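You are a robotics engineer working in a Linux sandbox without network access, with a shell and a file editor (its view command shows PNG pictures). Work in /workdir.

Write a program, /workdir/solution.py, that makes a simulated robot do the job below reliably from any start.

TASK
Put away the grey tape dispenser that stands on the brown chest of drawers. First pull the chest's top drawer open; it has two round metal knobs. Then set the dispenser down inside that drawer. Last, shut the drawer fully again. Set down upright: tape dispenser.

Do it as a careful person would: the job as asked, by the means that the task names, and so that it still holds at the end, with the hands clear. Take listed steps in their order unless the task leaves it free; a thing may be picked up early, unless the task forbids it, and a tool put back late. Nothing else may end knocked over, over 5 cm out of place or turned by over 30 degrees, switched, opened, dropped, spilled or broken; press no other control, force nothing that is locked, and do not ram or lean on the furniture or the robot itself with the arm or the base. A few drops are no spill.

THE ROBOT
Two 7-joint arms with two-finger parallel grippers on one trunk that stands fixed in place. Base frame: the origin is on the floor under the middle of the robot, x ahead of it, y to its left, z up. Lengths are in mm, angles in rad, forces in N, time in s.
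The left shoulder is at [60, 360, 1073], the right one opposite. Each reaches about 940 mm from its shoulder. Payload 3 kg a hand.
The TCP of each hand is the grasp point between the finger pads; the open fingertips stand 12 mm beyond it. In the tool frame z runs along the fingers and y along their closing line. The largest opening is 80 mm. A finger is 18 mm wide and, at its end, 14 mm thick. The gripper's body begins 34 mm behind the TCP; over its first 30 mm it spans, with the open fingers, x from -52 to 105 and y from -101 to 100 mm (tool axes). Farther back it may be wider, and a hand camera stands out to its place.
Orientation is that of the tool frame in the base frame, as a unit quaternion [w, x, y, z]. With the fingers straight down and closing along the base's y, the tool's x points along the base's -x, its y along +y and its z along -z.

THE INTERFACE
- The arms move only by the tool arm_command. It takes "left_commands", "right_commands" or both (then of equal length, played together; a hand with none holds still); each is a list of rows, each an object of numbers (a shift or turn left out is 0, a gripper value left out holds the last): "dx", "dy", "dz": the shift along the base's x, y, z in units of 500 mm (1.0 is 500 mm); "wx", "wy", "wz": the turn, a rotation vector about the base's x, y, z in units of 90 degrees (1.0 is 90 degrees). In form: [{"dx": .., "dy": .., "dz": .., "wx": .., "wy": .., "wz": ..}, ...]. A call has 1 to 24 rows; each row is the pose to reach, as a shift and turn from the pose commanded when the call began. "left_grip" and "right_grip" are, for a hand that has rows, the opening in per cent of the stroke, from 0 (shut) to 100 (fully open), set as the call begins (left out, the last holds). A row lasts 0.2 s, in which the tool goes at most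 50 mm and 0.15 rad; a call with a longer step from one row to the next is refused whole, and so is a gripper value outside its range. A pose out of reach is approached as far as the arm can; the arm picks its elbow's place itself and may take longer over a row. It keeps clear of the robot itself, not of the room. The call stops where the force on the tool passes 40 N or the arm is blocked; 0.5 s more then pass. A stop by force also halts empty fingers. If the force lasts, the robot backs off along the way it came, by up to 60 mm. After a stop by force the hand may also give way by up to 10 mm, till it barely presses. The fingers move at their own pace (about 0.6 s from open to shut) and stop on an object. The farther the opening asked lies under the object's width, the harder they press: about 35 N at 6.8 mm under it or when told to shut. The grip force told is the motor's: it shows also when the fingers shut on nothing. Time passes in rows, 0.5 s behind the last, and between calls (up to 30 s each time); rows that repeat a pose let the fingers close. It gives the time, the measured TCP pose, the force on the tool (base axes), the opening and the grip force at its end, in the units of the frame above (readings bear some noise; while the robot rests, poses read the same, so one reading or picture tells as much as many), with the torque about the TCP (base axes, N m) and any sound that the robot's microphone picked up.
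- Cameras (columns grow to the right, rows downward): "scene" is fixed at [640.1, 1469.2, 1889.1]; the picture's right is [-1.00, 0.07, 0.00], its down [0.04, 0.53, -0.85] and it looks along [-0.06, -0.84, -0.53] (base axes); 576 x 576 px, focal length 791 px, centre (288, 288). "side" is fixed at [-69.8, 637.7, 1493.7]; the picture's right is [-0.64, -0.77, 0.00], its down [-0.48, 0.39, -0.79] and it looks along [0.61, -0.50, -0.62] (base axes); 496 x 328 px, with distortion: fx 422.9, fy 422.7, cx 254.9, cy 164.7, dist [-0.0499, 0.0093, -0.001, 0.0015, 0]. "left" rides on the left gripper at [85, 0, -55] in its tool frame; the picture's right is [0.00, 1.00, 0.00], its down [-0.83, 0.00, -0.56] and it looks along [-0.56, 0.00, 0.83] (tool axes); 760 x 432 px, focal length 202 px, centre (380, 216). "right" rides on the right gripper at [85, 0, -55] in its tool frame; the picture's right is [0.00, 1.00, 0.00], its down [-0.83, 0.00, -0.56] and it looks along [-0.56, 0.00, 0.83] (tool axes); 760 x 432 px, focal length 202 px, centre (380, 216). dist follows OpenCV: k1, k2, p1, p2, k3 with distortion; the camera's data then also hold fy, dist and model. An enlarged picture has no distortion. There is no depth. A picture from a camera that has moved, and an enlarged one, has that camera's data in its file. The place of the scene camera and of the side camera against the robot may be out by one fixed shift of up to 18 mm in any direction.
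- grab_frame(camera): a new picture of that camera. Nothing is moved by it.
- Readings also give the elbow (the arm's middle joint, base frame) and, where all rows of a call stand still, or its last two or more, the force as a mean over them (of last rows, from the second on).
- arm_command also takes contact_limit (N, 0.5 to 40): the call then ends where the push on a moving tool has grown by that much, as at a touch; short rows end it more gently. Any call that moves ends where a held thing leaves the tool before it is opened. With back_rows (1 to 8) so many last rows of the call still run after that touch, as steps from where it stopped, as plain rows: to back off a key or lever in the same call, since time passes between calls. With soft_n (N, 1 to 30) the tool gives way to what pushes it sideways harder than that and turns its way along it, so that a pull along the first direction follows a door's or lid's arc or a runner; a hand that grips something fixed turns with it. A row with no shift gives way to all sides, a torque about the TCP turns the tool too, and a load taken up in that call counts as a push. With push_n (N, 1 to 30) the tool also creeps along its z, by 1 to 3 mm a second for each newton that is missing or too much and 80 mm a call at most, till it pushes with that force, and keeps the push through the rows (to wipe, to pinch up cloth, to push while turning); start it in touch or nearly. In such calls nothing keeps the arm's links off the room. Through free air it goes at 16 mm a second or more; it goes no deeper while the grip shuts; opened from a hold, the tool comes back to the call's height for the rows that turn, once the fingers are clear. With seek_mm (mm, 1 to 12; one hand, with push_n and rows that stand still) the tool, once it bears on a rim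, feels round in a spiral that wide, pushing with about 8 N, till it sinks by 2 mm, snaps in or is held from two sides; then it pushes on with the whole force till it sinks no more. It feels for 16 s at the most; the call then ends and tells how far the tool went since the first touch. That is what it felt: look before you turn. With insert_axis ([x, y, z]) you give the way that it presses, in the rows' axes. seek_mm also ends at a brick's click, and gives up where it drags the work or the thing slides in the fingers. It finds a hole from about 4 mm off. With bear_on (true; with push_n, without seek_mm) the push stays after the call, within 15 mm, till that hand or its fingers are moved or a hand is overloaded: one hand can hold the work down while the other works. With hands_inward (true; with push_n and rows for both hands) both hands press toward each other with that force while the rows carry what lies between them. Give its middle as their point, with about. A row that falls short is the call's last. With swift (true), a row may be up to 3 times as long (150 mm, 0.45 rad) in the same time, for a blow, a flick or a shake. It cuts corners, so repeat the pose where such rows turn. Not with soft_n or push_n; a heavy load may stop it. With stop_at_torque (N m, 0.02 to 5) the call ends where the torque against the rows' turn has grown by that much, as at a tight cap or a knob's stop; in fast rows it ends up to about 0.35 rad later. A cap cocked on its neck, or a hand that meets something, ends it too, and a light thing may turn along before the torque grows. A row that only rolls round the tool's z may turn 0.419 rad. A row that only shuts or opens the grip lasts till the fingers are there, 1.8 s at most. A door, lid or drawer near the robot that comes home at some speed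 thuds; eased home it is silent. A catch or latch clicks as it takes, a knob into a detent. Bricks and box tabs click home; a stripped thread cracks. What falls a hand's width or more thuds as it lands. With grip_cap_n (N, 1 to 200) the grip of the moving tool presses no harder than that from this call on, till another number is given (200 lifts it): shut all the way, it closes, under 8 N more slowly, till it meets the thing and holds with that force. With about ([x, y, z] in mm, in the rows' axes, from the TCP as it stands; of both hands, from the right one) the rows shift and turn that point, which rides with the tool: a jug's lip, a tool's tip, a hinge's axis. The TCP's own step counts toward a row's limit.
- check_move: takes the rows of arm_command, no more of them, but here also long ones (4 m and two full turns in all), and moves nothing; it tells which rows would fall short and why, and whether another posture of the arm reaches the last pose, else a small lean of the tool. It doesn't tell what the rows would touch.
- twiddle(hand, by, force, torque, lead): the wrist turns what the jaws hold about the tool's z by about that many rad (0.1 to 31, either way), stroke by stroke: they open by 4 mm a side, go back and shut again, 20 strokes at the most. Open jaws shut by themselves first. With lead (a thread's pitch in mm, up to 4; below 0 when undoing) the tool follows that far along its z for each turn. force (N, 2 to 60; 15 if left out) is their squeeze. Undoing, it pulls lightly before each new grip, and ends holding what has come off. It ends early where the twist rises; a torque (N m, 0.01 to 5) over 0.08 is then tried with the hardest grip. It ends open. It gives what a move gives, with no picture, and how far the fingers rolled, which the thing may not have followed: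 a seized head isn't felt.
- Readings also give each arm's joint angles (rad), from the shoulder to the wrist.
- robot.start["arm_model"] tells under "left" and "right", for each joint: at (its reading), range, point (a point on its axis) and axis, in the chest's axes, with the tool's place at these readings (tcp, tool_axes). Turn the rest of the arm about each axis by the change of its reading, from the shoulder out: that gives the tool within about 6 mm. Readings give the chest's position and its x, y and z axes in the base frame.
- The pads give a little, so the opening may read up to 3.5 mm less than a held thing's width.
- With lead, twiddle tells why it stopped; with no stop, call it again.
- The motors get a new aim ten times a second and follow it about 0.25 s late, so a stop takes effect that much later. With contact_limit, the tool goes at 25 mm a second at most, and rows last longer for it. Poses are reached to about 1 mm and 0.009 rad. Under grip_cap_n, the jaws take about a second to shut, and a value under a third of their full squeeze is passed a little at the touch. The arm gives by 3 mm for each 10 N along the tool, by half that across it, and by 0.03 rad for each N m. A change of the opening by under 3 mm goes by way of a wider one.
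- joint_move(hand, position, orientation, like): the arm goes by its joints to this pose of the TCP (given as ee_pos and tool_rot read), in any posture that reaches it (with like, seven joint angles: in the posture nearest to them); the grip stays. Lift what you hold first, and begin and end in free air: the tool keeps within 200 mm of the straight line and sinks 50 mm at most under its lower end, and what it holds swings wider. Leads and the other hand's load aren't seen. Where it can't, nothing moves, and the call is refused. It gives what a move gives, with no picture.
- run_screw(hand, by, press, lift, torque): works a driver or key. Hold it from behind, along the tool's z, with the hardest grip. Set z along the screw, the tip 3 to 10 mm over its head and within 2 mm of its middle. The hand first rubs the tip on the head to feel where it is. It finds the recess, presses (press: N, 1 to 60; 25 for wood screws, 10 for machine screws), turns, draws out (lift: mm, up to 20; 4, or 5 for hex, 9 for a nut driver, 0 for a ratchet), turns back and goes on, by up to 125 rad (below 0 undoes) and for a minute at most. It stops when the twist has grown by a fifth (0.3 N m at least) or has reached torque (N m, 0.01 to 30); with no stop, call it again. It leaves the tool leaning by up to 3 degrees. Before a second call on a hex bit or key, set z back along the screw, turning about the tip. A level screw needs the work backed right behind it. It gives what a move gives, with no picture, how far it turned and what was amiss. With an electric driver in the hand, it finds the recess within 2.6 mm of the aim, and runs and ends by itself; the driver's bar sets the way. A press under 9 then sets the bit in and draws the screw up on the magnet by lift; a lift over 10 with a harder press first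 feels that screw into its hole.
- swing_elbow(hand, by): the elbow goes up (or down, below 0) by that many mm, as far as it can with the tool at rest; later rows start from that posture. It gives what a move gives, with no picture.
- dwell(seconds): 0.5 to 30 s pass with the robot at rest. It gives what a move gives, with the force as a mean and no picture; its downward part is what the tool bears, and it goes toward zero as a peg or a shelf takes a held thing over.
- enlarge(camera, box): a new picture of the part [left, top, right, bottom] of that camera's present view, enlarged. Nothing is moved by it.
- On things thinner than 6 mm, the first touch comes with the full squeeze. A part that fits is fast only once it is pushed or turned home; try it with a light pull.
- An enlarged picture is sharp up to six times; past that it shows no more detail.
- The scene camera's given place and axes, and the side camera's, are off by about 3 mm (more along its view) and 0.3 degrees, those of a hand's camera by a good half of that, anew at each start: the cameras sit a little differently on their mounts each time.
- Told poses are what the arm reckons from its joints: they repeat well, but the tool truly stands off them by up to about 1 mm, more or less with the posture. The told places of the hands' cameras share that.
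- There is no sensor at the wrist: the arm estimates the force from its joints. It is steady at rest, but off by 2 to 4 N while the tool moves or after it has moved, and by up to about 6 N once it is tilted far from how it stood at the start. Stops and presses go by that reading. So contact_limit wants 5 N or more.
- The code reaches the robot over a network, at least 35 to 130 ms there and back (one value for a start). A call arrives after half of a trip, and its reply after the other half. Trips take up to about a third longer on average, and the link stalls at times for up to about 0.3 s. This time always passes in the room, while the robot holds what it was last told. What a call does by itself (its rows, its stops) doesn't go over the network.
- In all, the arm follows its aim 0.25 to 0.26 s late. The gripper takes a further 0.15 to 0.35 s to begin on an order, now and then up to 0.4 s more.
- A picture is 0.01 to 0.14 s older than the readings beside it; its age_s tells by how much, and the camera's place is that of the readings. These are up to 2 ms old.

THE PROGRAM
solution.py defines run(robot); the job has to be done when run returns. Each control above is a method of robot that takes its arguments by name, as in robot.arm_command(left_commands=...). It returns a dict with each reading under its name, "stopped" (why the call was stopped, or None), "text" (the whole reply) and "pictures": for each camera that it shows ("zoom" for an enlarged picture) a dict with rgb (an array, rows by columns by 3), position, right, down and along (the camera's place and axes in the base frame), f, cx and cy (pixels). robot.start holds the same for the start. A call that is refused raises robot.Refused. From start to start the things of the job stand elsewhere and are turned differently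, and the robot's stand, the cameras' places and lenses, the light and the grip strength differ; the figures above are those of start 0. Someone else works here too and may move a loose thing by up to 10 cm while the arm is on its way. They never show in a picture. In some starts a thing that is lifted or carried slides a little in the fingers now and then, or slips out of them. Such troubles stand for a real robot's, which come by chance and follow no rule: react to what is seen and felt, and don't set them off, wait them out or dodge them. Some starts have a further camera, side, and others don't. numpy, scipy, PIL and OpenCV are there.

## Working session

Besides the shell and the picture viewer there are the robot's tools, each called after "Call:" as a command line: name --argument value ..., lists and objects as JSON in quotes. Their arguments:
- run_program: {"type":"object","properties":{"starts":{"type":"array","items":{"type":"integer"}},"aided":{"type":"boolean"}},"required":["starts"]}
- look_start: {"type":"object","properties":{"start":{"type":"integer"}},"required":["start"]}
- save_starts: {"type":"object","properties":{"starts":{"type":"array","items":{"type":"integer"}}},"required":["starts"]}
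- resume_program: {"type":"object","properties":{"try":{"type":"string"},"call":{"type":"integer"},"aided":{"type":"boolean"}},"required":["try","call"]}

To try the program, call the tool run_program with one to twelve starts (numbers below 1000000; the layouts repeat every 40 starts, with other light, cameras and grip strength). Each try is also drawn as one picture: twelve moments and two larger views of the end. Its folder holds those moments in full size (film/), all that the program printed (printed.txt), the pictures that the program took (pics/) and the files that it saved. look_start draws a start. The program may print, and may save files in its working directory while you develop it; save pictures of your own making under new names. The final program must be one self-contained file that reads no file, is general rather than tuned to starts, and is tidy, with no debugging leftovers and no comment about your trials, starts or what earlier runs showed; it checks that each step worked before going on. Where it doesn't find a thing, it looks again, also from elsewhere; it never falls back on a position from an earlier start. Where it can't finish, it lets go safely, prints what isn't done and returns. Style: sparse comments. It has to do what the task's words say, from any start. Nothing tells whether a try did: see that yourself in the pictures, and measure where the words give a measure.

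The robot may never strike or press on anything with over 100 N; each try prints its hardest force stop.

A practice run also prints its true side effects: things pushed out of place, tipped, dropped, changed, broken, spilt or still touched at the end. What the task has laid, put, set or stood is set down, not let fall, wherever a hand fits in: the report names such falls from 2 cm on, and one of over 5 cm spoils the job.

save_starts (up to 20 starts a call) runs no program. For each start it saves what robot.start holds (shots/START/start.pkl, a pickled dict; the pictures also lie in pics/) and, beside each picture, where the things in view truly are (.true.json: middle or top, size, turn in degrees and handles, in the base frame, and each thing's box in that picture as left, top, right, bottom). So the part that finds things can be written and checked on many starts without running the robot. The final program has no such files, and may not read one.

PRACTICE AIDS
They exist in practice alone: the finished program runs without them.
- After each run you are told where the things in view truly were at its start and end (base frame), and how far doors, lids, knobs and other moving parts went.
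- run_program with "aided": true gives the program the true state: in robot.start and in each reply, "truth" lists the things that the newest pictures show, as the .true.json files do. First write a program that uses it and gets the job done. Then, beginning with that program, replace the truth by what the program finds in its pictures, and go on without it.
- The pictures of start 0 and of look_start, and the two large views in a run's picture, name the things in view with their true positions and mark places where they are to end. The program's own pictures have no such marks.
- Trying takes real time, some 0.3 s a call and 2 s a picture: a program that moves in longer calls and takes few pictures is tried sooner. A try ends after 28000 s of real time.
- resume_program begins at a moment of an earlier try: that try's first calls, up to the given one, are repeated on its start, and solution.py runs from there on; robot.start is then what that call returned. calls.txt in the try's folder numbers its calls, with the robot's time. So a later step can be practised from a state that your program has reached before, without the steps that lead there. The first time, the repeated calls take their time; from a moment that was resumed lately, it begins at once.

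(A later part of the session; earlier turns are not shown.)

View /workdir/pics/ov.png

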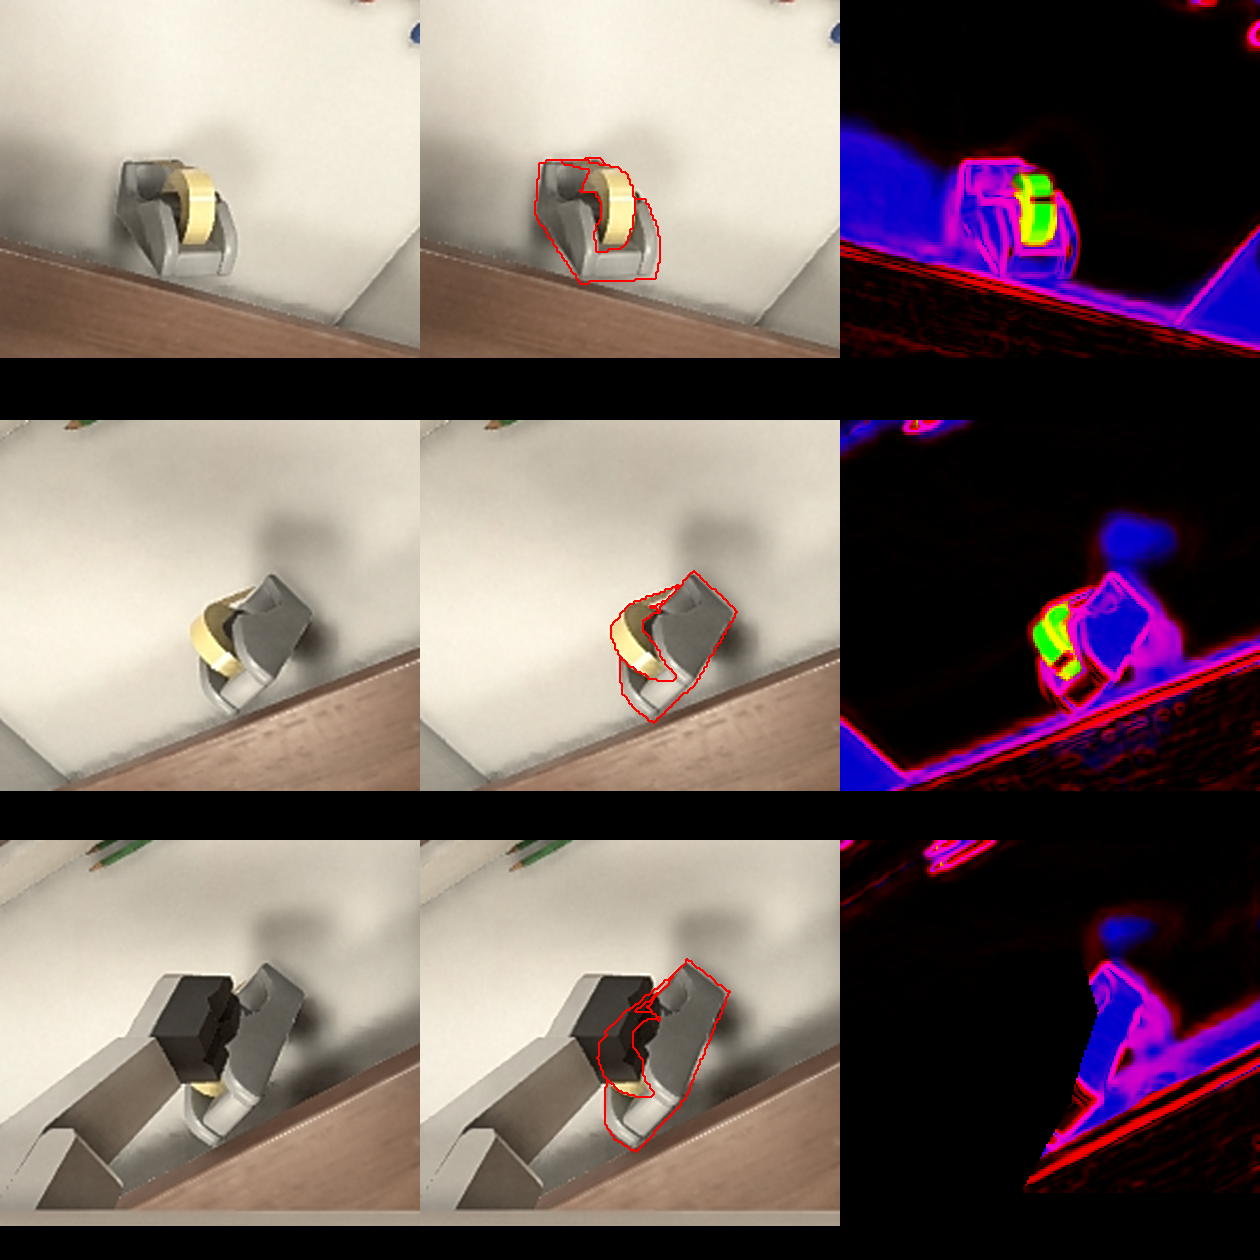

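```bash
cd /workdir && cat build.sh && wc -l src/*.py && cat src/a_model.py src/b_vision.py
```

```text
#!/bin/bash
cd /workdir; cat src/a_model.py src/b_vision.py src/b2_vision.py src/c_plan.py src/d_job.py > /tmp/sol.py
[ -n "$1" ] && cat src/z_dev.py >> /tmp/sol.py
[ -n "$1" ] && [ "$1" != dev ] && cat src/z_$1.py >> /tmp/sol.py
python -c "import ast;ast.parse(open('/tmp/sol.py').read())" && cp /tmp/sol.py solution.py; wc -l solution.py
  185 src/a_model.py
  249 src/b2_vision.py
  136 src/b_vision.py
  361 src/c_plan.py
  365 src/d_job.py
   69 src/z_dev.py
   27 src/z_drop.py
   17 src/z_exp.py
   17 src/z_res.py
 1426 total
"""Put the tape dispenser away in the chest's top drawer and shut the drawer again."""
import copy
import functools
import itertools
from collections import Counter
from typing import NamedTuple

import cv2
import numpy as np
from scipy import ndimage, optimize
from scipy.spatial.transform import Rotation

UP = np.array([0.0, 0.0, 1.0])
HANDS = ("left", "right")

# The chest, in its own frame: x into it from the knobs' rims, y to the left, z from the floor.
TOP_Z, TOP_FRONT, TOP_BACK, TOP_HALF = 880.0, 13.0, 459.0, 398.0
KNOB_Y, KNOB_Z, KNOB_RADIUS, KNOB_DEPTH = 201.0, 769.0, 17.3, 6.5
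FACE_X, FRONT_TOP, BEVEL = 23.0, 855.0, 4.0
INSIDE_X, INSIDE_HALF, FLOOR_Z = 58.0, 335.0, 715.0
PULLS, TALLEST, HOVER_Z = (335.0, 300.0, 280.0, 260.0, 240.0), 110.0, 1060.0

# The dispenser, in its own frame: x from the cutter to the roll, z up from its foot.
HALF_LENGTH, HALF_WIDTH = 75.0, 29.0
WALL = np.array([(-75, 0), (75, 0), (75, 18), (69, 30), (55, 39), (33, 50), (0, 36), (-36, 30),
                 (-50, 36), (-60, 54), (-75, 54)], float)
ROLL_AT, ROLL_RADIUS, TAPE_HALF, CUTTER = np.array([26.5, 39.0]), 32.5, 9.5, np.array([-66.0, 56.0])

# Mug, hole punch and cloth, by the shade they show in, as boxes in their own frames.
THINGS = {"pale": [((-x, -y, 0), (x, y, 95)) for x, y in ((39, 12), (33, 23), (23, 33), (12, 39))]
          + [((x0, -6, z0), (x1, 6, z1)) for x0, x1, z0, z1 in ((39, 68, 73, 82), (67, 77, 45, 76), (56, 68, 33, 45), (39, 56, 22, 33))],
          "dark": [((-57, -52, 0), (57, 52, 18)), ((-52, 15, 18), (52, 48, 44)), ((-52, -15, 48), (52, 15, 63)),
                   ((-52, -42, 64), (52, -15, 78))],
          "green": [((-81, -84, 0), (81, 84, 21))]}

# The walls behind and beside it and the shelf, as boxes in the same frame.
SURROUNDINGS = (((440, -3000, 0), (900, 3000, 3000)), ((-3000, -1500, 0), (900, -1070, 3000)),
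                ((-1500, -1500, 0), (-470, -650, 3000)))

PAD, FINGERTIP, GIVE, GOOD_FIT = 3.0, 12.0, 0.3, 0.42
BEAM = ((-220, -510, 680), (156, 510, 740))
IDLE_HAND = np.array([(0, 0, -60, 125), (0, 0, -190, 70)], float)
CAMERA_AT = np.array([85.0, 0.0, -55.0])


class Failure(Exception):
    pass


def unit(v):
    return v / np.linalg.norm(v, axis=-1, keepdims=True)


def turn(axis, degrees):
    return Rotation.from_rotvec(np.radians(degrees) * np.asarray(axis, float)).as_matrix()


def rotvec(matrix):
    return Rotation.from_matrix(matrix).as_rotvec()


class Pose:
    def __init__(self, p, R):
        self.p, self.R = np.array(p, float), np.array(R, float)

    def __matmul__(self, other):
        return Pose(self.p + self.R @ other.p, self.R @ other.R)

    def __add__(self, shift):
        return Pose(self.p + shift, self.R)

    def inverse(self):
        return Pose(-self.R.T @ self.p, self.R.T)

    def place(self, points):
        return np.asarray(points, float) @ self.R.T + self.p

    def local(self, points):
        return (np.asarray(points, float) - self.p) @ self.R

    def back(self, mm):
        return self + -mm * self.R[:, 2]

    def toward(self, other, part):
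        R = Rotation.from_rotvec(part * rotvec(other.R @ self.R.T)).as_matrix() @ self.R
        return Pose(self.p + part * (other.p - self.p), R)

    def gap(self, other):
        return np.linalg.norm([other.p - self.p, rotvec(other.R @ self.R.T)], axis=1)

    @property
    def heading(self):
        return np.degrees(np.arctan2(self.R[1, 0], self.R[0, 0]))


def leaning(degrees, camera_ahead=False):
    """Tool axes with the fingers pointing down and so far toward +x, closing along y."""
    return turn([0, 1, 0], 180 - degrees) @ turn(UP, 180 * camera_ahead)


def hand_spheres(opening):
    spheres = [(0, y, z, r) for y in np.linspace(-82, 82, 9) for z, r in ((-54, 21), (-92, 28))]
    spheres += [(-50, y, z, 5) for y in (-14, 14) for z in (-50, -80)]
    spheres += [(94, 0, -67, 20), (60, 0, -85, 12), (0, 60, -130, 34), (0, -60, -130, 34)]
    spheres += [(0, 0, z, 46) for z in (-140, -175, -210, -250)]
    spheres += [(0, s * (opening / 2 + y), z, r) for s in (-1, 1) for y, z, r in ((6, 3, 10), (15, -22, 12))]
    return np.array(spheres, float)


class Arm:
    """Kinematics of one arm, for many postures at once."""

    def __init__(self, start, hand):
        model, origin = start["arm_model"][hand], np.array(start["chest position"])
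        self.side = 1 if hand == "left" else -1
        self.at = np.array(model["at"])
        self.low, self.high = np.array(model["range"]).T
        self.point, self.axis = np.array(model["point"]) + origin, unit(np.array(model["axis"]))
        self.cross = [np.cross(np.eye(3), a) for a in self.axis]
        self.tcp = np.array(model["tcp"]) + origin
        self.tool = Rotation.from_matrix(np.array(model["tool_axes"]).T).as_matrix()
        self.shoulder = self.point[0]

    def forward(self, q):
        R, t, points, axes = np.tile(np.eye(3), (len(q), 1, 1)), np.zeros((len(q), 3)), [], []
        for j, K in enumerate(self.cross):
            points.append(R @ self.point[j] + t)
            axes.append(R @ self.axis[j])
            d = (q[:, j] - self.at[j])[:, None, None]
            R = R @ (np.eye(3) + np.sin(d) * K + (1 - np.cos(d)) * (K @ K))
            t = points[-1] - R @ self.point[j]
        return R @ self.tcp + t, R @ self.tool, np.stack(points, 1), np.stack(axes, 1)

    def solve(self, q, p, R, rounds):
        for left in range(rounds, -1, -1):
            p0, R0, points, axes = self.forward(q)
            error = np.hstack([(p - p0) / 300, rotvec(R @ R0.transpose(0, 2, 1))])
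            size = np.linalg.norm(error, axis=1)
            if not left:
                return q, size
            J = np.concatenate([np.cross(axes, p0[:, None] - points) / 300, axes], 2)
            error *= np.minimum(1, 0.4 / (size + 1e-9))[:, None]
            step = J @ np.linalg.solve(J.transpose(0, 2, 1) @ J + 1e-3 * np.eye(6), error[..., None])
            q = np.clip(q + step[..., 0], self.low, self.high)

    def postures(self, poses, swings=(0.0,)):
        """Postures that reach the poses, and for each the index of its pose."""
        seeds = np.array([(-0.7 * s, 0.4, s, 1.7, roll, 1.0, spin) for s in swings
                          for roll in (-1.6, 0, 1.6) for spin in (-2.4, -0.8, 0.8)])
        index = np.repeat(np.arange(len(poses)), len(seeds))
        p, R = np.array([t.p for t in poses])[index], np.array([t.R for t in poses])[index]
        q, reach = np.tile(seeds, (len(poses), 1)), p - 207 * R[:, :, 2] - self.shoulder
        q[:, 0] -= self.side * np.arctan2(reach[:, 1], reach[:, 0])
        q, error = self.solve(q, p, R, 25)
        good = (error < 3e-3) & (self.slack(q) > 0)
        q, index = q[good], index[good]
        _, first = np.unique(np.column_stack([index, np.round(q / 0.3)]), axis=0, return_index=True)
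        return q[first], index[first]

    def slack(self, q):
        """Room, in rad, to the joints' ends, a stretched elbow and a straight wrist."""
        ends = np.minimum(q - self.low, self.high - q).min(1) - 0.08
        return np.minimum.reduce([ends, (q[:, 3] - 0.72) * 0.7, np.abs(q[:, 5]) - 0.2])

    def spheres(self, q, tool_spheres):
        """Centres and radii of the tool's spheres, then of the wrist's, forearm's and elbow's."""
        p, R, points, axes = self.forward(q)
        wrist, elbow, inward = points[:, 5], points[:, 3], -self.side * axes[:, 5]
        forearm = axes[:, 4] * np.sum(axes[:, 4] * (elbow - wrist), 1, keepdims=True)
        links = [(wrist - 15 * inward, 55), (wrist + 75 * inward, 52), (wrist + 0.3 * forearm + 65 * inward, 45),
                 (wrist + 0.55 * forearm, 62), (wrist + 0.8 * forearm, 62), (elbow + 45 * axes[:, 3], 68),
                 (elbow - 45 * axes[:, 3], 68), (points[:, 2] + 0.35 * (points[:, 1] - points[:, 2]), 68)]
        tool = p[:, None] + tool_spheres[:, :3] @ R.transpose(0, 2, 1)
        centres = np.concatenate([tool, np.stack([c for c, _ in links], 1)], 1)
        return centres, np.append(tool_spheres[:, 3], [r for _, r in links])


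def box_distance(points, low, high):
    d = np.maximum(np.array(low) - points, points - np.array(high))
    return np.linalg.norm(np.maximum(d, 0), axis=-1) + np.minimum(d.max(-1), 0)


def post_distance(points, x, y, radius, top):
    side, over = np.hypot(points[..., 0] - x, points[..., 1] - y) - radius, points[..., 2] - top
    return np.hypot(np.maximum(side, 0), np.maximum(over, 0)) + np.minimum(np.maximum(side, over), 0)


def corners(low, high):
    return np.array(list(itertools.product(*zip(low, high))), float)


def fill(image, pixels, value):
    if len(pixels):
        outline = cv2.convexHull(np.clip(pixels * 16, -1e6, 1e6).astype(np.int32))
        cv2.fillConvexPoly(image, outline, value, shift=4)


def ramp(values, low, high):
    return np.clip((values - low) / (high - low), 0, 1)


def grid(*axes):
    return np.stack(np.meshgrid(*axes, indexing="ij"), -1)


class View:
    """A hand camera's picture, with the hand's own parts marked as unseen."""

    def __init__(self, picture, tool, opening):
        self.origin = np.array(picture["position"], float)
        self.axes = np.array([picture[k] for k in ("right", "down", "along")], float)
        self.f, self.centre = picture["f"], np.array([picture["cx"], picture["cy"]]) - 0.5
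        self.log = np.log(cv2.GaussianBlur(picture["rgb"].astype("f4"), (0, 0), max(0.8, self.f / 500)) + 6)
        self.red = self.log[..., 0] - self.log[..., 1]
        self.yellow = self.log[..., 1] - self.log[..., 2] - 0.6 * self.red
        self.seen = np.ones(self.red.shape, "f4")
        parts = [corners((-35, -105, -75), (19, 105, -34))]
        for side in (-1, 1):
            inner = side * (opening / 2 - 2)
            tip, knuckle, root = (corners((-x, inner + side * y0, z0), (x, inner + side * y1, z1))
                                  for x, y0, y1, z0, z1 in ((11, 0, 18, -8, 14), (12, 0, 18, -8, -6), (13, 7, 33, -35, -24)))
            parts += [tip, np.vstack([knuckle, root])]
        for part in parts:
            fill(self.seen, self.project(tool.place(part)), 0)

    def classify(self, red, yellow, chest):
        """Rates each pixel as wood, tape and green, given the colour of the chest's top."""
        points = chest.place(top_points(8, 0))
        self.top = np.zeros_like(self.seen)
        fill(self.top, self.project(points[(points - self.origin) @ self.axes[2] > 20]), 1)
        self.green = self.seen * ramp(red - self.red, 0.40, 0.52)
        self.tape = self.seen * ramp(self.yellow - yellow, 0.10, 0.20) * ramp(self.red - red, -0.32, -0.27)
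        self.tape *= 1 - cv2.dilate(self.green, np.ones((5, 5)))
        self.wood = self.seen * ramp(self.red - red, -0.14, -0.07) * (1 - self.tape)

    def project(self, points):
        inside = (points - self.origin) @ self.axes.T
        return self.centre + self.f * inside[..., :2] / np.maximum(inside[..., 2:], 1e-3)

    def sample(self, image, points):
        """The image's values at these points of the room; 0 outside the picture."""
        pixels = np.clip(self.project(points), -9, 9999).astype("f4")
        values = cv2.remap(image, pixels.reshape(-1, pixels.shape[-2], 2), None, cv2.INTER_LINEAR)
        return values.reshape(pixels.shape[:-1] + image.shape[2:])

    def sees(self, points):
        return self.sample(self.seen, points) > 0.99


def contrast(steps):
    square = np.sum(steps ** 2, -1)
    return square / (square + 0.2 ** 2)


def rough_chest(views):
    """The place where a rectangle of the top's size is best outlined, its front toward the robot."""
    cell, centre, span = 6.0, np.array([650.0, 0.0, TOP_Z]), 165
    line = np.arange(-span, span + 1) * cell
    points = centre + grid(line, line, [0])[:, :, 0]
    field = np.zeros(points.shape[:2] + (2,), "f4")
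    for view in views:
        flat = cv2.GaussianBlur(view.sample(view.log, points), (0, 0), 1.0)
        dx, dy = np.gradient(3 * flat, axis=(0, 1))
        doubled = np.dstack([np.sum(dx * dx - dy * dy, -1), np.sum(2 * dx * dy, -1)])
        weight = ndimage.binary_erosion(view.sees(points), iterations=3)
        field += doubled * (weight / (np.sum(dx * dx + dy * dy, -1) + 0.2 ** 2))[..., None]
    deep, wide = round((TOP_BACK - TOP_FRONT) / cell / 2), round(TOP_HALF / cell)
    best = (-np.inf, None)
    for heading in np.arange(-90, 90, 1.5):
        twice = np.radians(2 * heading)
        across = np.float32(field @ [np.cos(twice), np.sin(twice)])
        across = cv2.warpAffine(across, cv2.getRotationMatrix2D((span, span), -heading, 1), across.shape)
        long_sides, ends = cv2.blur(across, (2 * wide, 1)), -cv2.blur(across, (1, 2 * deep))
        score = sum(np.sqrt(np.maximum(np.roll(edge, sign * reach, axis), 0)) for sign in (-1, 1)
                    for edge, reach, axis in ((long_sides, deep, 0), (ends, wide, 1)))
        at = np.unravel_index(score.argmax(), score.shape)
        if score[at] > best[0]:
            R = turn(UP, heading)
            middle = centre + R @ [line[at[0]], line[at[1]], -TOP_Z]
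            R = R if middle @ R[:, 0] > 0 else R @ turn(UP, 180)
            best = (score[at], Pose(middle - R[:, 0] * (TOP_FRONT + TOP_BACK) / 2, R))
    return best[1]


def edge_support(views, chest, reach):
    """For each side of the top, how plainly the pictures show an edge along it."""
    rim = np.array([(TOP_FRONT, -TOP_HALF), (TOP_BACK, -TOP_HALF), (TOP_BACK, TOP_HALF), (TOP_FRONT, TOP_HALF)])
    rim, along = np.column_stack([rim, [TOP_Z] * 4]), np.linspace(0.03, 0.97, 60)[:, None]
    sides = np.roll(rim, -1, 0) - rim
    outward = unit(np.cross(sides, UP)) @ chest.R.T
    points = chest.place(rim[:, None] + along * sides[:, None])
    total, count = np.zeros(4), np.full(4, 20.0)
    for view in views:
        facing = np.sum((view.origin - points[:, 0]) * outward, 1) > 0
        outline = points - (facing * BEVEL)[:, None, None] * UP
        sight = outline - view.origin
        step = unit(np.cross(sight, (sides @ chest.R.T)[:, None])) * (sight @ view.axes[2])[..., None] * reach / view.f
        seen = view.sees(outline + 2 * step) & view.sees(outline - 2 * step)
        total += np.sum(seen * contrast(view.sample(view.log, outline + step) - view.sample(view.log, outline - step)), 1)
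        count += seen.sum(1)
    return total / count


def nudged(pose, x):
    return Pose(pose.p + turn(UP, pose.heading) @ [x[0], x[1], 0], turn(UP, x[2]) @ pose.R)


def climb(score, steps):
    """The offsets, searched for in steps of about this size, at which the score is highest."""
    simplex = np.vstack([np.zeros(len(steps)), np.eye(len(steps))])
    found = optimize.minimize(lambda x: -score(x * steps), simplex[0], method="Nelder-Mead",
                              options=dict(initial_simplex=simplex, xatol=0.03, fatol=np.inf))
    return found.x * steps


def find_chest(views):
    chest = rough_chest(views)
    for reach in (3, 1.5):
        chest = nudged(chest, climb(lambda x: edge_support(views, nudged(chest, x), reach).sum(),
                                    reach * np.array([1, 1, 0.15])))
    return chest, edge_support(views, chest, 2)
```

```bash
cd /workdir && cat src/b2_vision.py
```

```text
def ring(count):
    angles = np.linspace(0, 2 * np.pi, count, endpoint=False)
    return np.column_stack([np.cos(angles), np.sin(angles)])


def spot_knob(view, guess, inward, within):
    """The point beside the guess on whose line of sight a knob's head lies, or None."""
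    if not view.sees(guess[None])[0]:
        return None
    sight = unit(guess - view.origin)
    along = unit(inward - sight * (inward @ sight))
    across = np.cross(sight, along)
    short = np.hypot(KNOB_RADIUS * (inward @ sight), KNOB_DEPTH * (inward @ along))
    outline = ring(40) @ np.array([KNOB_RADIUS * across, short * along])
    normal = unit(ring(40) @ np.array([short * across, KNOB_RADIUS * along]))
    step = 1.5 * normal * max(1, np.linalg.norm(guess - view.origin) / view.f)
    line = np.arange(-within, within + 0.1, 0.75)
    places = guess + grid(line, line).reshape(-1, 2) @ np.array([across, along])
    inner, outer = (view.sample(view.log, places[:, None] + outline + s * step) for s in (-1, 1))
    seen = view.sees(places[:, None] + outline + step)
    greyer = np.clip((outer - inner) @ [1, -0.5, -0.5] / 0.1, -1, 1)
    score = np.mean(seen * (contrast(outer - inner) + greyer), 1) / 2
    return places[score.argmax()] if score.max() > 0.5 else None


def meet(sightings, guess, trust):
    """The point nearest to the lines of sight, drawn toward the guess axis by axis."""
    matrix = guess.R @ np.diag(trust) @ guess.R.T
    vector = matrix @ guess.p
    for origin, point in sightings:
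        sight = unit(point - origin)
        across = (np.eye(3) - np.outer(sight, sight)) * 150 / np.linalg.norm(point - origin)
        matrix, vector = matrix + across, vector + across @ point
    return np.linalg.solve(matrix, vector)


def top_points(cell, inset):
    return grid(np.arange(TOP_FRONT + inset, TOP_BACK - inset, cell),
                np.arange(inset - TOP_HALF, TOP_HALF - inset, cell), [TOP_Z])[:, :, 0]


def wood_colour(views, chest):
    points = chest.place(top_points(10, 10))
    samples = np.vstack([view.sample(np.dstack([view.red, view.yellow]), points)[view.sees(points)] for view in views])
    return np.percentile(samples, 60, axis=0) if len(samples) > 300 else None


def prism(outline, low, high):
    return np.array([(x, y, z) for x, z in outline for y in (low, high)], float)


SIDES = [np.vstack([WALL[(WALL[:, 0] >= a) & (WALL[:, 0] <= b)], [(a, 0), (b, 0)]])
         for a, b in ((-75, -50), (-50, -36), (-36, 0), (0, 75))]
BODY = [prism(side, -HALF_WIDTH, HALF_WIDTH) for side in SIDES]
TAPE = [prism(ROLL_AT + ROLL_RADIUS * ring(14), -TAPE_HALF, TAPE_HALF),
        prism([CUTTER, ROLL_AT + (-5, ROLL_RADIUS)], -TAPE_HALF, TAPE_HALF)]
NEAR = {s: [prism(side, 21 * s, HALF_WIDTH * s) for side in SIDES] + [prism(ROLL_AT + 16 * ring(8), 10 * s, 21 * s)]
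        for s in (-1, 1)}
SHAPE = np.vstack(BODY + TAPE)
# It rests on its foot, on either side or on the cutter's end.
RESTS = [Pose([0, 0, 0], np.eye(3)), *(Pose([0, 55 * s, HALF_WIDTH], turn([s, 0, 0], 90)) for s in (-1, 1)),
         Pose([55, 0, HALF_LENGTH], turn([0, 1, 0], -90))]


class Sighting:
    """The part of a picture round a place, for comparing with drawings of the dispenser."""

    def __init__(self, view, place):
        pixels = view.project(place + corners((-120, -120, -50), (120, 120, 40)))
        size = np.array(view.seen.shape[::-1])
        self.view, self.corner = view, np.clip(pixels.min(0), 0, size - 4).astype(int)
        end = np.clip(pixels.max(0), self.corner + 4, size).astype(int)
        crop = np.s_[self.corner[1]:end[1], self.corner[0]:end[0]]
        wood, tape, self.seen, log = view.wood[crop] + view.green[crop], view.tape[crop], view.seen[crop], view.log[crop]
        other, grey, self.tape = self.seen - wood - tape, log.mean(-1), tape
        if place[2] > TOP_Z:
            wood, other = wood * ramp(grey - np.percentile(grey, 60), -0.8, -0.5), other * view.top[crop]
        else:
            other = other * (1 - 1.5 * ramp(grey - np.percentile(grey, 75), -0.3, -0.1))
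        self.gain = (0.4 * (other - wood) - tape, 2 * tape - wood)
        self.mm = max((place - view.origin) @ view.axes[2], 60) / view.f
        blur = max(0.5, 1.2 / self.mm)
        slope = np.concatenate(np.gradient(cv2.GaussianBlur(log, (0, 0), blur), axis=(0, 1)), -1)
        self.edges = self.seen * contrast(2 * np.hypot(blur, 1) * slope)

    def drawing(self, pose):
        image = np.zeros(self.seen.shape, np.uint8)
        side = pose.local(self.view.origin)[1]
        near = NEAR[np.sign(side)] if abs(side) > 21 else []
        for parts, label in ((BODY, 1), (TAPE, 2), (near, 1)):
            for part in parts:
                fill(image, self.view.project(pose.place(part)) - self.corner, label)
        return image

    def score(self, pose):
        image = self.drawing(pose)
        areas = self.gain[0][image == 1].sum() + self.gain[1][image == 2].sum()
        return self.mm ** 2 * areas + 4 * self.mm * (self.edges - 0.4 * self.seen)[borders(image)].sum()

    def shares(self, pose):
        """How much of the drawing's tape and of its borders the picture bears out, and how much there is."""
        image = self.drawing(pose)
        drawn, line = (image == 2) * self.seen, borders(image)
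        tape = np.array([np.minimum(drawn, self.tape).sum(), np.maximum(drawn, self.tape * (image > 0)).sum()])
        return np.array([self.mm ** 2 * tape, self.mm * np.array([self.edges[line].sum(), self.seen[line].sum()])])


def borders(image):
    return cv2.morphologyEx(image, cv2.MORPH_GRADIENT, cv2.getStructuringElement(cv2.MORPH_CROSS, (3, 3))) > 0


def fit_dispenser(views, poses, step=5):
    """The best pose near one of the given ones, and how well it fits, up to 1."""
    sightings = [Sighting(view, poses[0].p + 50 * UP) for view in views]

    def score(pose):
        return sum(s.score(pose) for s in sightings)

    def refined(pose, size):
        return nudged(pose, climb(lambda x: score(nudged(pose, x)), size * np.array([1.0, 0.7, 1.0])))

    best = refined(max((refined(pose, step) for pose in sorted(poses, key=score)[-3:]), key=score), step / 2)
    borne_out, drawn = sum(s.shares(best) for s in sightings).T
    return best, np.sqrt(np.prod(borne_out / np.maximum(drawn, 200)))


def wall_gap(dispenser, chest, pull):
    body = chest.local(dispenser.place(SHAPE))[:, :2]
    return -box_distance(body, (INSIDE_X - pull, -INSIDE_HALF), (TOP_BACK, INSIDE_HALF)).max()


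def find_dispenser(views, chest, pull):
    """The dispenser, standing on the top or resting in the open drawer, and how well it fits."""
    def possible(pose, tolerance):
        return not in_drawer(pose) or wall_gap(pose, chest, pull) > -tolerance

    found = []
    top, drawer = (TOP_Z, TOP_FRONT, TOP_BACK, TOP_HALF), (FLOOR_Z, INSIDE_X - pull, FACE_X + 60, INSIDE_HALF)
    for (level, front, back, half), rest in [(top, RESTS[0])] + [(drawer, rest) for rest in RESTS]:
        height = max(50, rest.place((ROLL_AT[0], 0, 0))[2])
        points = chest.place(grid(np.arange(front, back, 4), np.arange(-half, half, 4), [level + height])[:, :, 0])
        votes = sum(np.sqrt(cv2.GaussianBlur(view.sample(view.tape, points), (0, 0), 6)) for view in views)
        middle = points[np.unravel_index(votes.argmax(), votes.shape)] - height * UP
        seeds = [nudged(Pose(middle, turn(UP, a)), (x, 0, 0)) @ rest for a in range(0, 360, 15) for x in (-35, -10, 15, 40)]
        pose, fit = fit_dispenser(views, [seed for seed in seeds if possible(seed, 20)] or seeds, 8)
        if upright(pose):
            pose, fit = fit_dispenser(views, [pose, nudged(pose, (6, 0, 180))])
        found.append((pose, fit * possible(pose, 14)))
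    return max(found, key=lambda result: result[1])


def upright(dispenser):
    return dispenser.R[2, 2] > 0.9


def in_drawer(dispenser):
    return bool(dispenser.p[2] < FRONT_TOP)


def blank_out(image, view, dispenser):
    fill(image, view.project(dispenser.place(corners((-82, -36, 0), (82, 36, 66)))), 0)


def shade_gains(view, chest, dispenser):
    """For each shade, how far each pixel speaks for a thing of that shade on the top."""
    points, grey = chest.place(top_points(10, 10)), view.log.mean(-1)
    shown = view.sample(grey, points)[view.sees(points)]
    light = grey - np.median(shown if len(shown) else grey)
    top = view.top.copy()
    blank_out(top, view, dispenser)
    plain = (1 - view.wood - view.tape) * (1 - view.green)
    shades = dict(pale=plain * ramp(light, 0.1, 0.4), green=view.green,
                  dark=np.maximum(plain * ramp(-light, -0.1, 0.2), ramp(-light, 0.4, 0.6) * (1 - view.green)))
    return {name: view.seen * top * (shade - 0.7 * view.wood * (1 - shade)) for name, shade in shades.items()}


def fit_thing(views, gains, chest, boxes):
    """Where on the top this shape covers the most gain, and the mean gain that it covers."""
    parts = [corners(*box) for box in boxes]
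    size = np.vstack(parts).max(0)

    def covered(pose):
        total = np.zeros(2)
        for view, gain in zip(views, gains):
            image = np.zeros(gain.shape, np.uint8)
            for part in parts:
                fill(image, view.project(pose.place(part)), 1)
            area = np.clip((pose.p - view.origin) @ view.axes[2] / view.f, 0, None) ** 2
            total += area * cv2.countNonZero(image) * np.array([cv2.mean(gain, image)[0], cv2.mean(view.seen, image)[0]])
        return total

    points = chest.place(top_points(6, 10))
    votes = sum(view.sample(gain, points + z * UP) for view, gain in zip(views, gains) for z in np.linspace(0.2, 0.8, 4) * size[2])
    middle = points[np.unravel_index(cv2.GaussianBlur(votes, (0, 0), size[1] / 12).argmax(), votes.shape)]
    pose = Pose(middle, chest.R)
    for step in (12, 4):
        pose = max((nudged(pose, (0, 0, a)) for a in range(0, 360, 15)), key=lambda pose: covered(pose)[0])
        pose = nudged(pose, climb(lambda x: covered(nudged(pose, x))[0], step * np.ones(3)))
    gain, area = covered(pose)
    return pose, gain / max(area, 2000)


class Things:
    """The other things on the top."""

    def __init__(self, views, chest, dispenser):
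        gains = [shade_gains(view, chest, dispenser) for view in views]
        self.fits = {shade: fit_thing(views, [gain[shade] for gain in gains], chest, boxes) for shade, boxes in THINGS.items()}
        self.found = [(chest.inverse() @ pose, THINGS[shade]) for shade, (pose, fit) in self.fits.items() if fit > 0.1]

    def distance(self, points):
        nearest = np.full(points.shape[:-1], 999.0)
        for pose, boxes in self.found:
            at = pose.local(points)
            near = np.abs(at).max(-1) < 220
            nearest[near] = np.minimum.reduce([nearest[near]] + [box_distance(at[near], *box) for box in boxes])
        return nearest


class Clutter:
    """What lies on the open drawer's floor, as a cost for having the dispenser somewhere."""
    CELL = 3.0

    def __init__(self, views, chest, pull, dispenser):
        low, high = (INSIDE_X - pull, -INSIDE_HALF), (TOP_FRONT, INSIDE_HALF)
        cells = grid(np.arange(low[0], high[0] + 30, self.CELL), np.arange(low[1], high[1], self.CELL), [FLOOR_Z + 3])[:, :, 0]
        self.chest, self.corner, points = chest, cells[0, 0], chest.place(cells)
        marks, looks = np.zeros(cells.shape[:2]), np.zeros(cells.shape[:2])
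        for view in views:
            eye = chest.local(view.origin)
            rim = eye + (cells - eye) * (eye[2] - TOP_Z) / (eye[2] - FLOOR_Z)
            seen = view.seen.copy()
            blank_out(seen, view, dispenser)
            told = ((view.sample(seen, points) > 0.99) & (box_distance(rim[..., :2], low, high) < -4)
                    & (box_distance(cells[..., :2], low, (999, high[1])) < -6))
            flat = view.sample(view.log, points)
            edges = np.linalg.norm(np.dstack([ndimage.morphological_gradient(flat[..., c], 3) for c in range(3)]), axis=-1)
            marks, looks = marks + told * (edges > 0.25), looks + told
        self.marked = ndimage.binary_opening(marks > 0.4 * looks, np.ones((2, 2)))
        self.field = ndimage.distance_transform_edt(np.pad(~self.marked, (0, 1), constant_values=True)) * self.CELL

    def __call__(self, spot):
        spans = np.linspace(-75, 75, 16), np.linspace(-29, 29, 7), np.linspace(0, 60, 7)
        foot = self.chest.local(spot.place(grid(*(span if abs(up) < 0.5 else [0] for span, up in zip(spans, spot.R[2])))))
        at = np.clip((foot - self.corner)[..., :2] / self.CELL, 0, np.array(self.marked.shape) - 1).astype(int)
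        gaps = self.field[at[..., 0], at[..., 1]]
        return 3 * ramp(-gaps.min(), -30, -5) + 20 * ramp(np.sum(gaps < 4), 0, 3)
```

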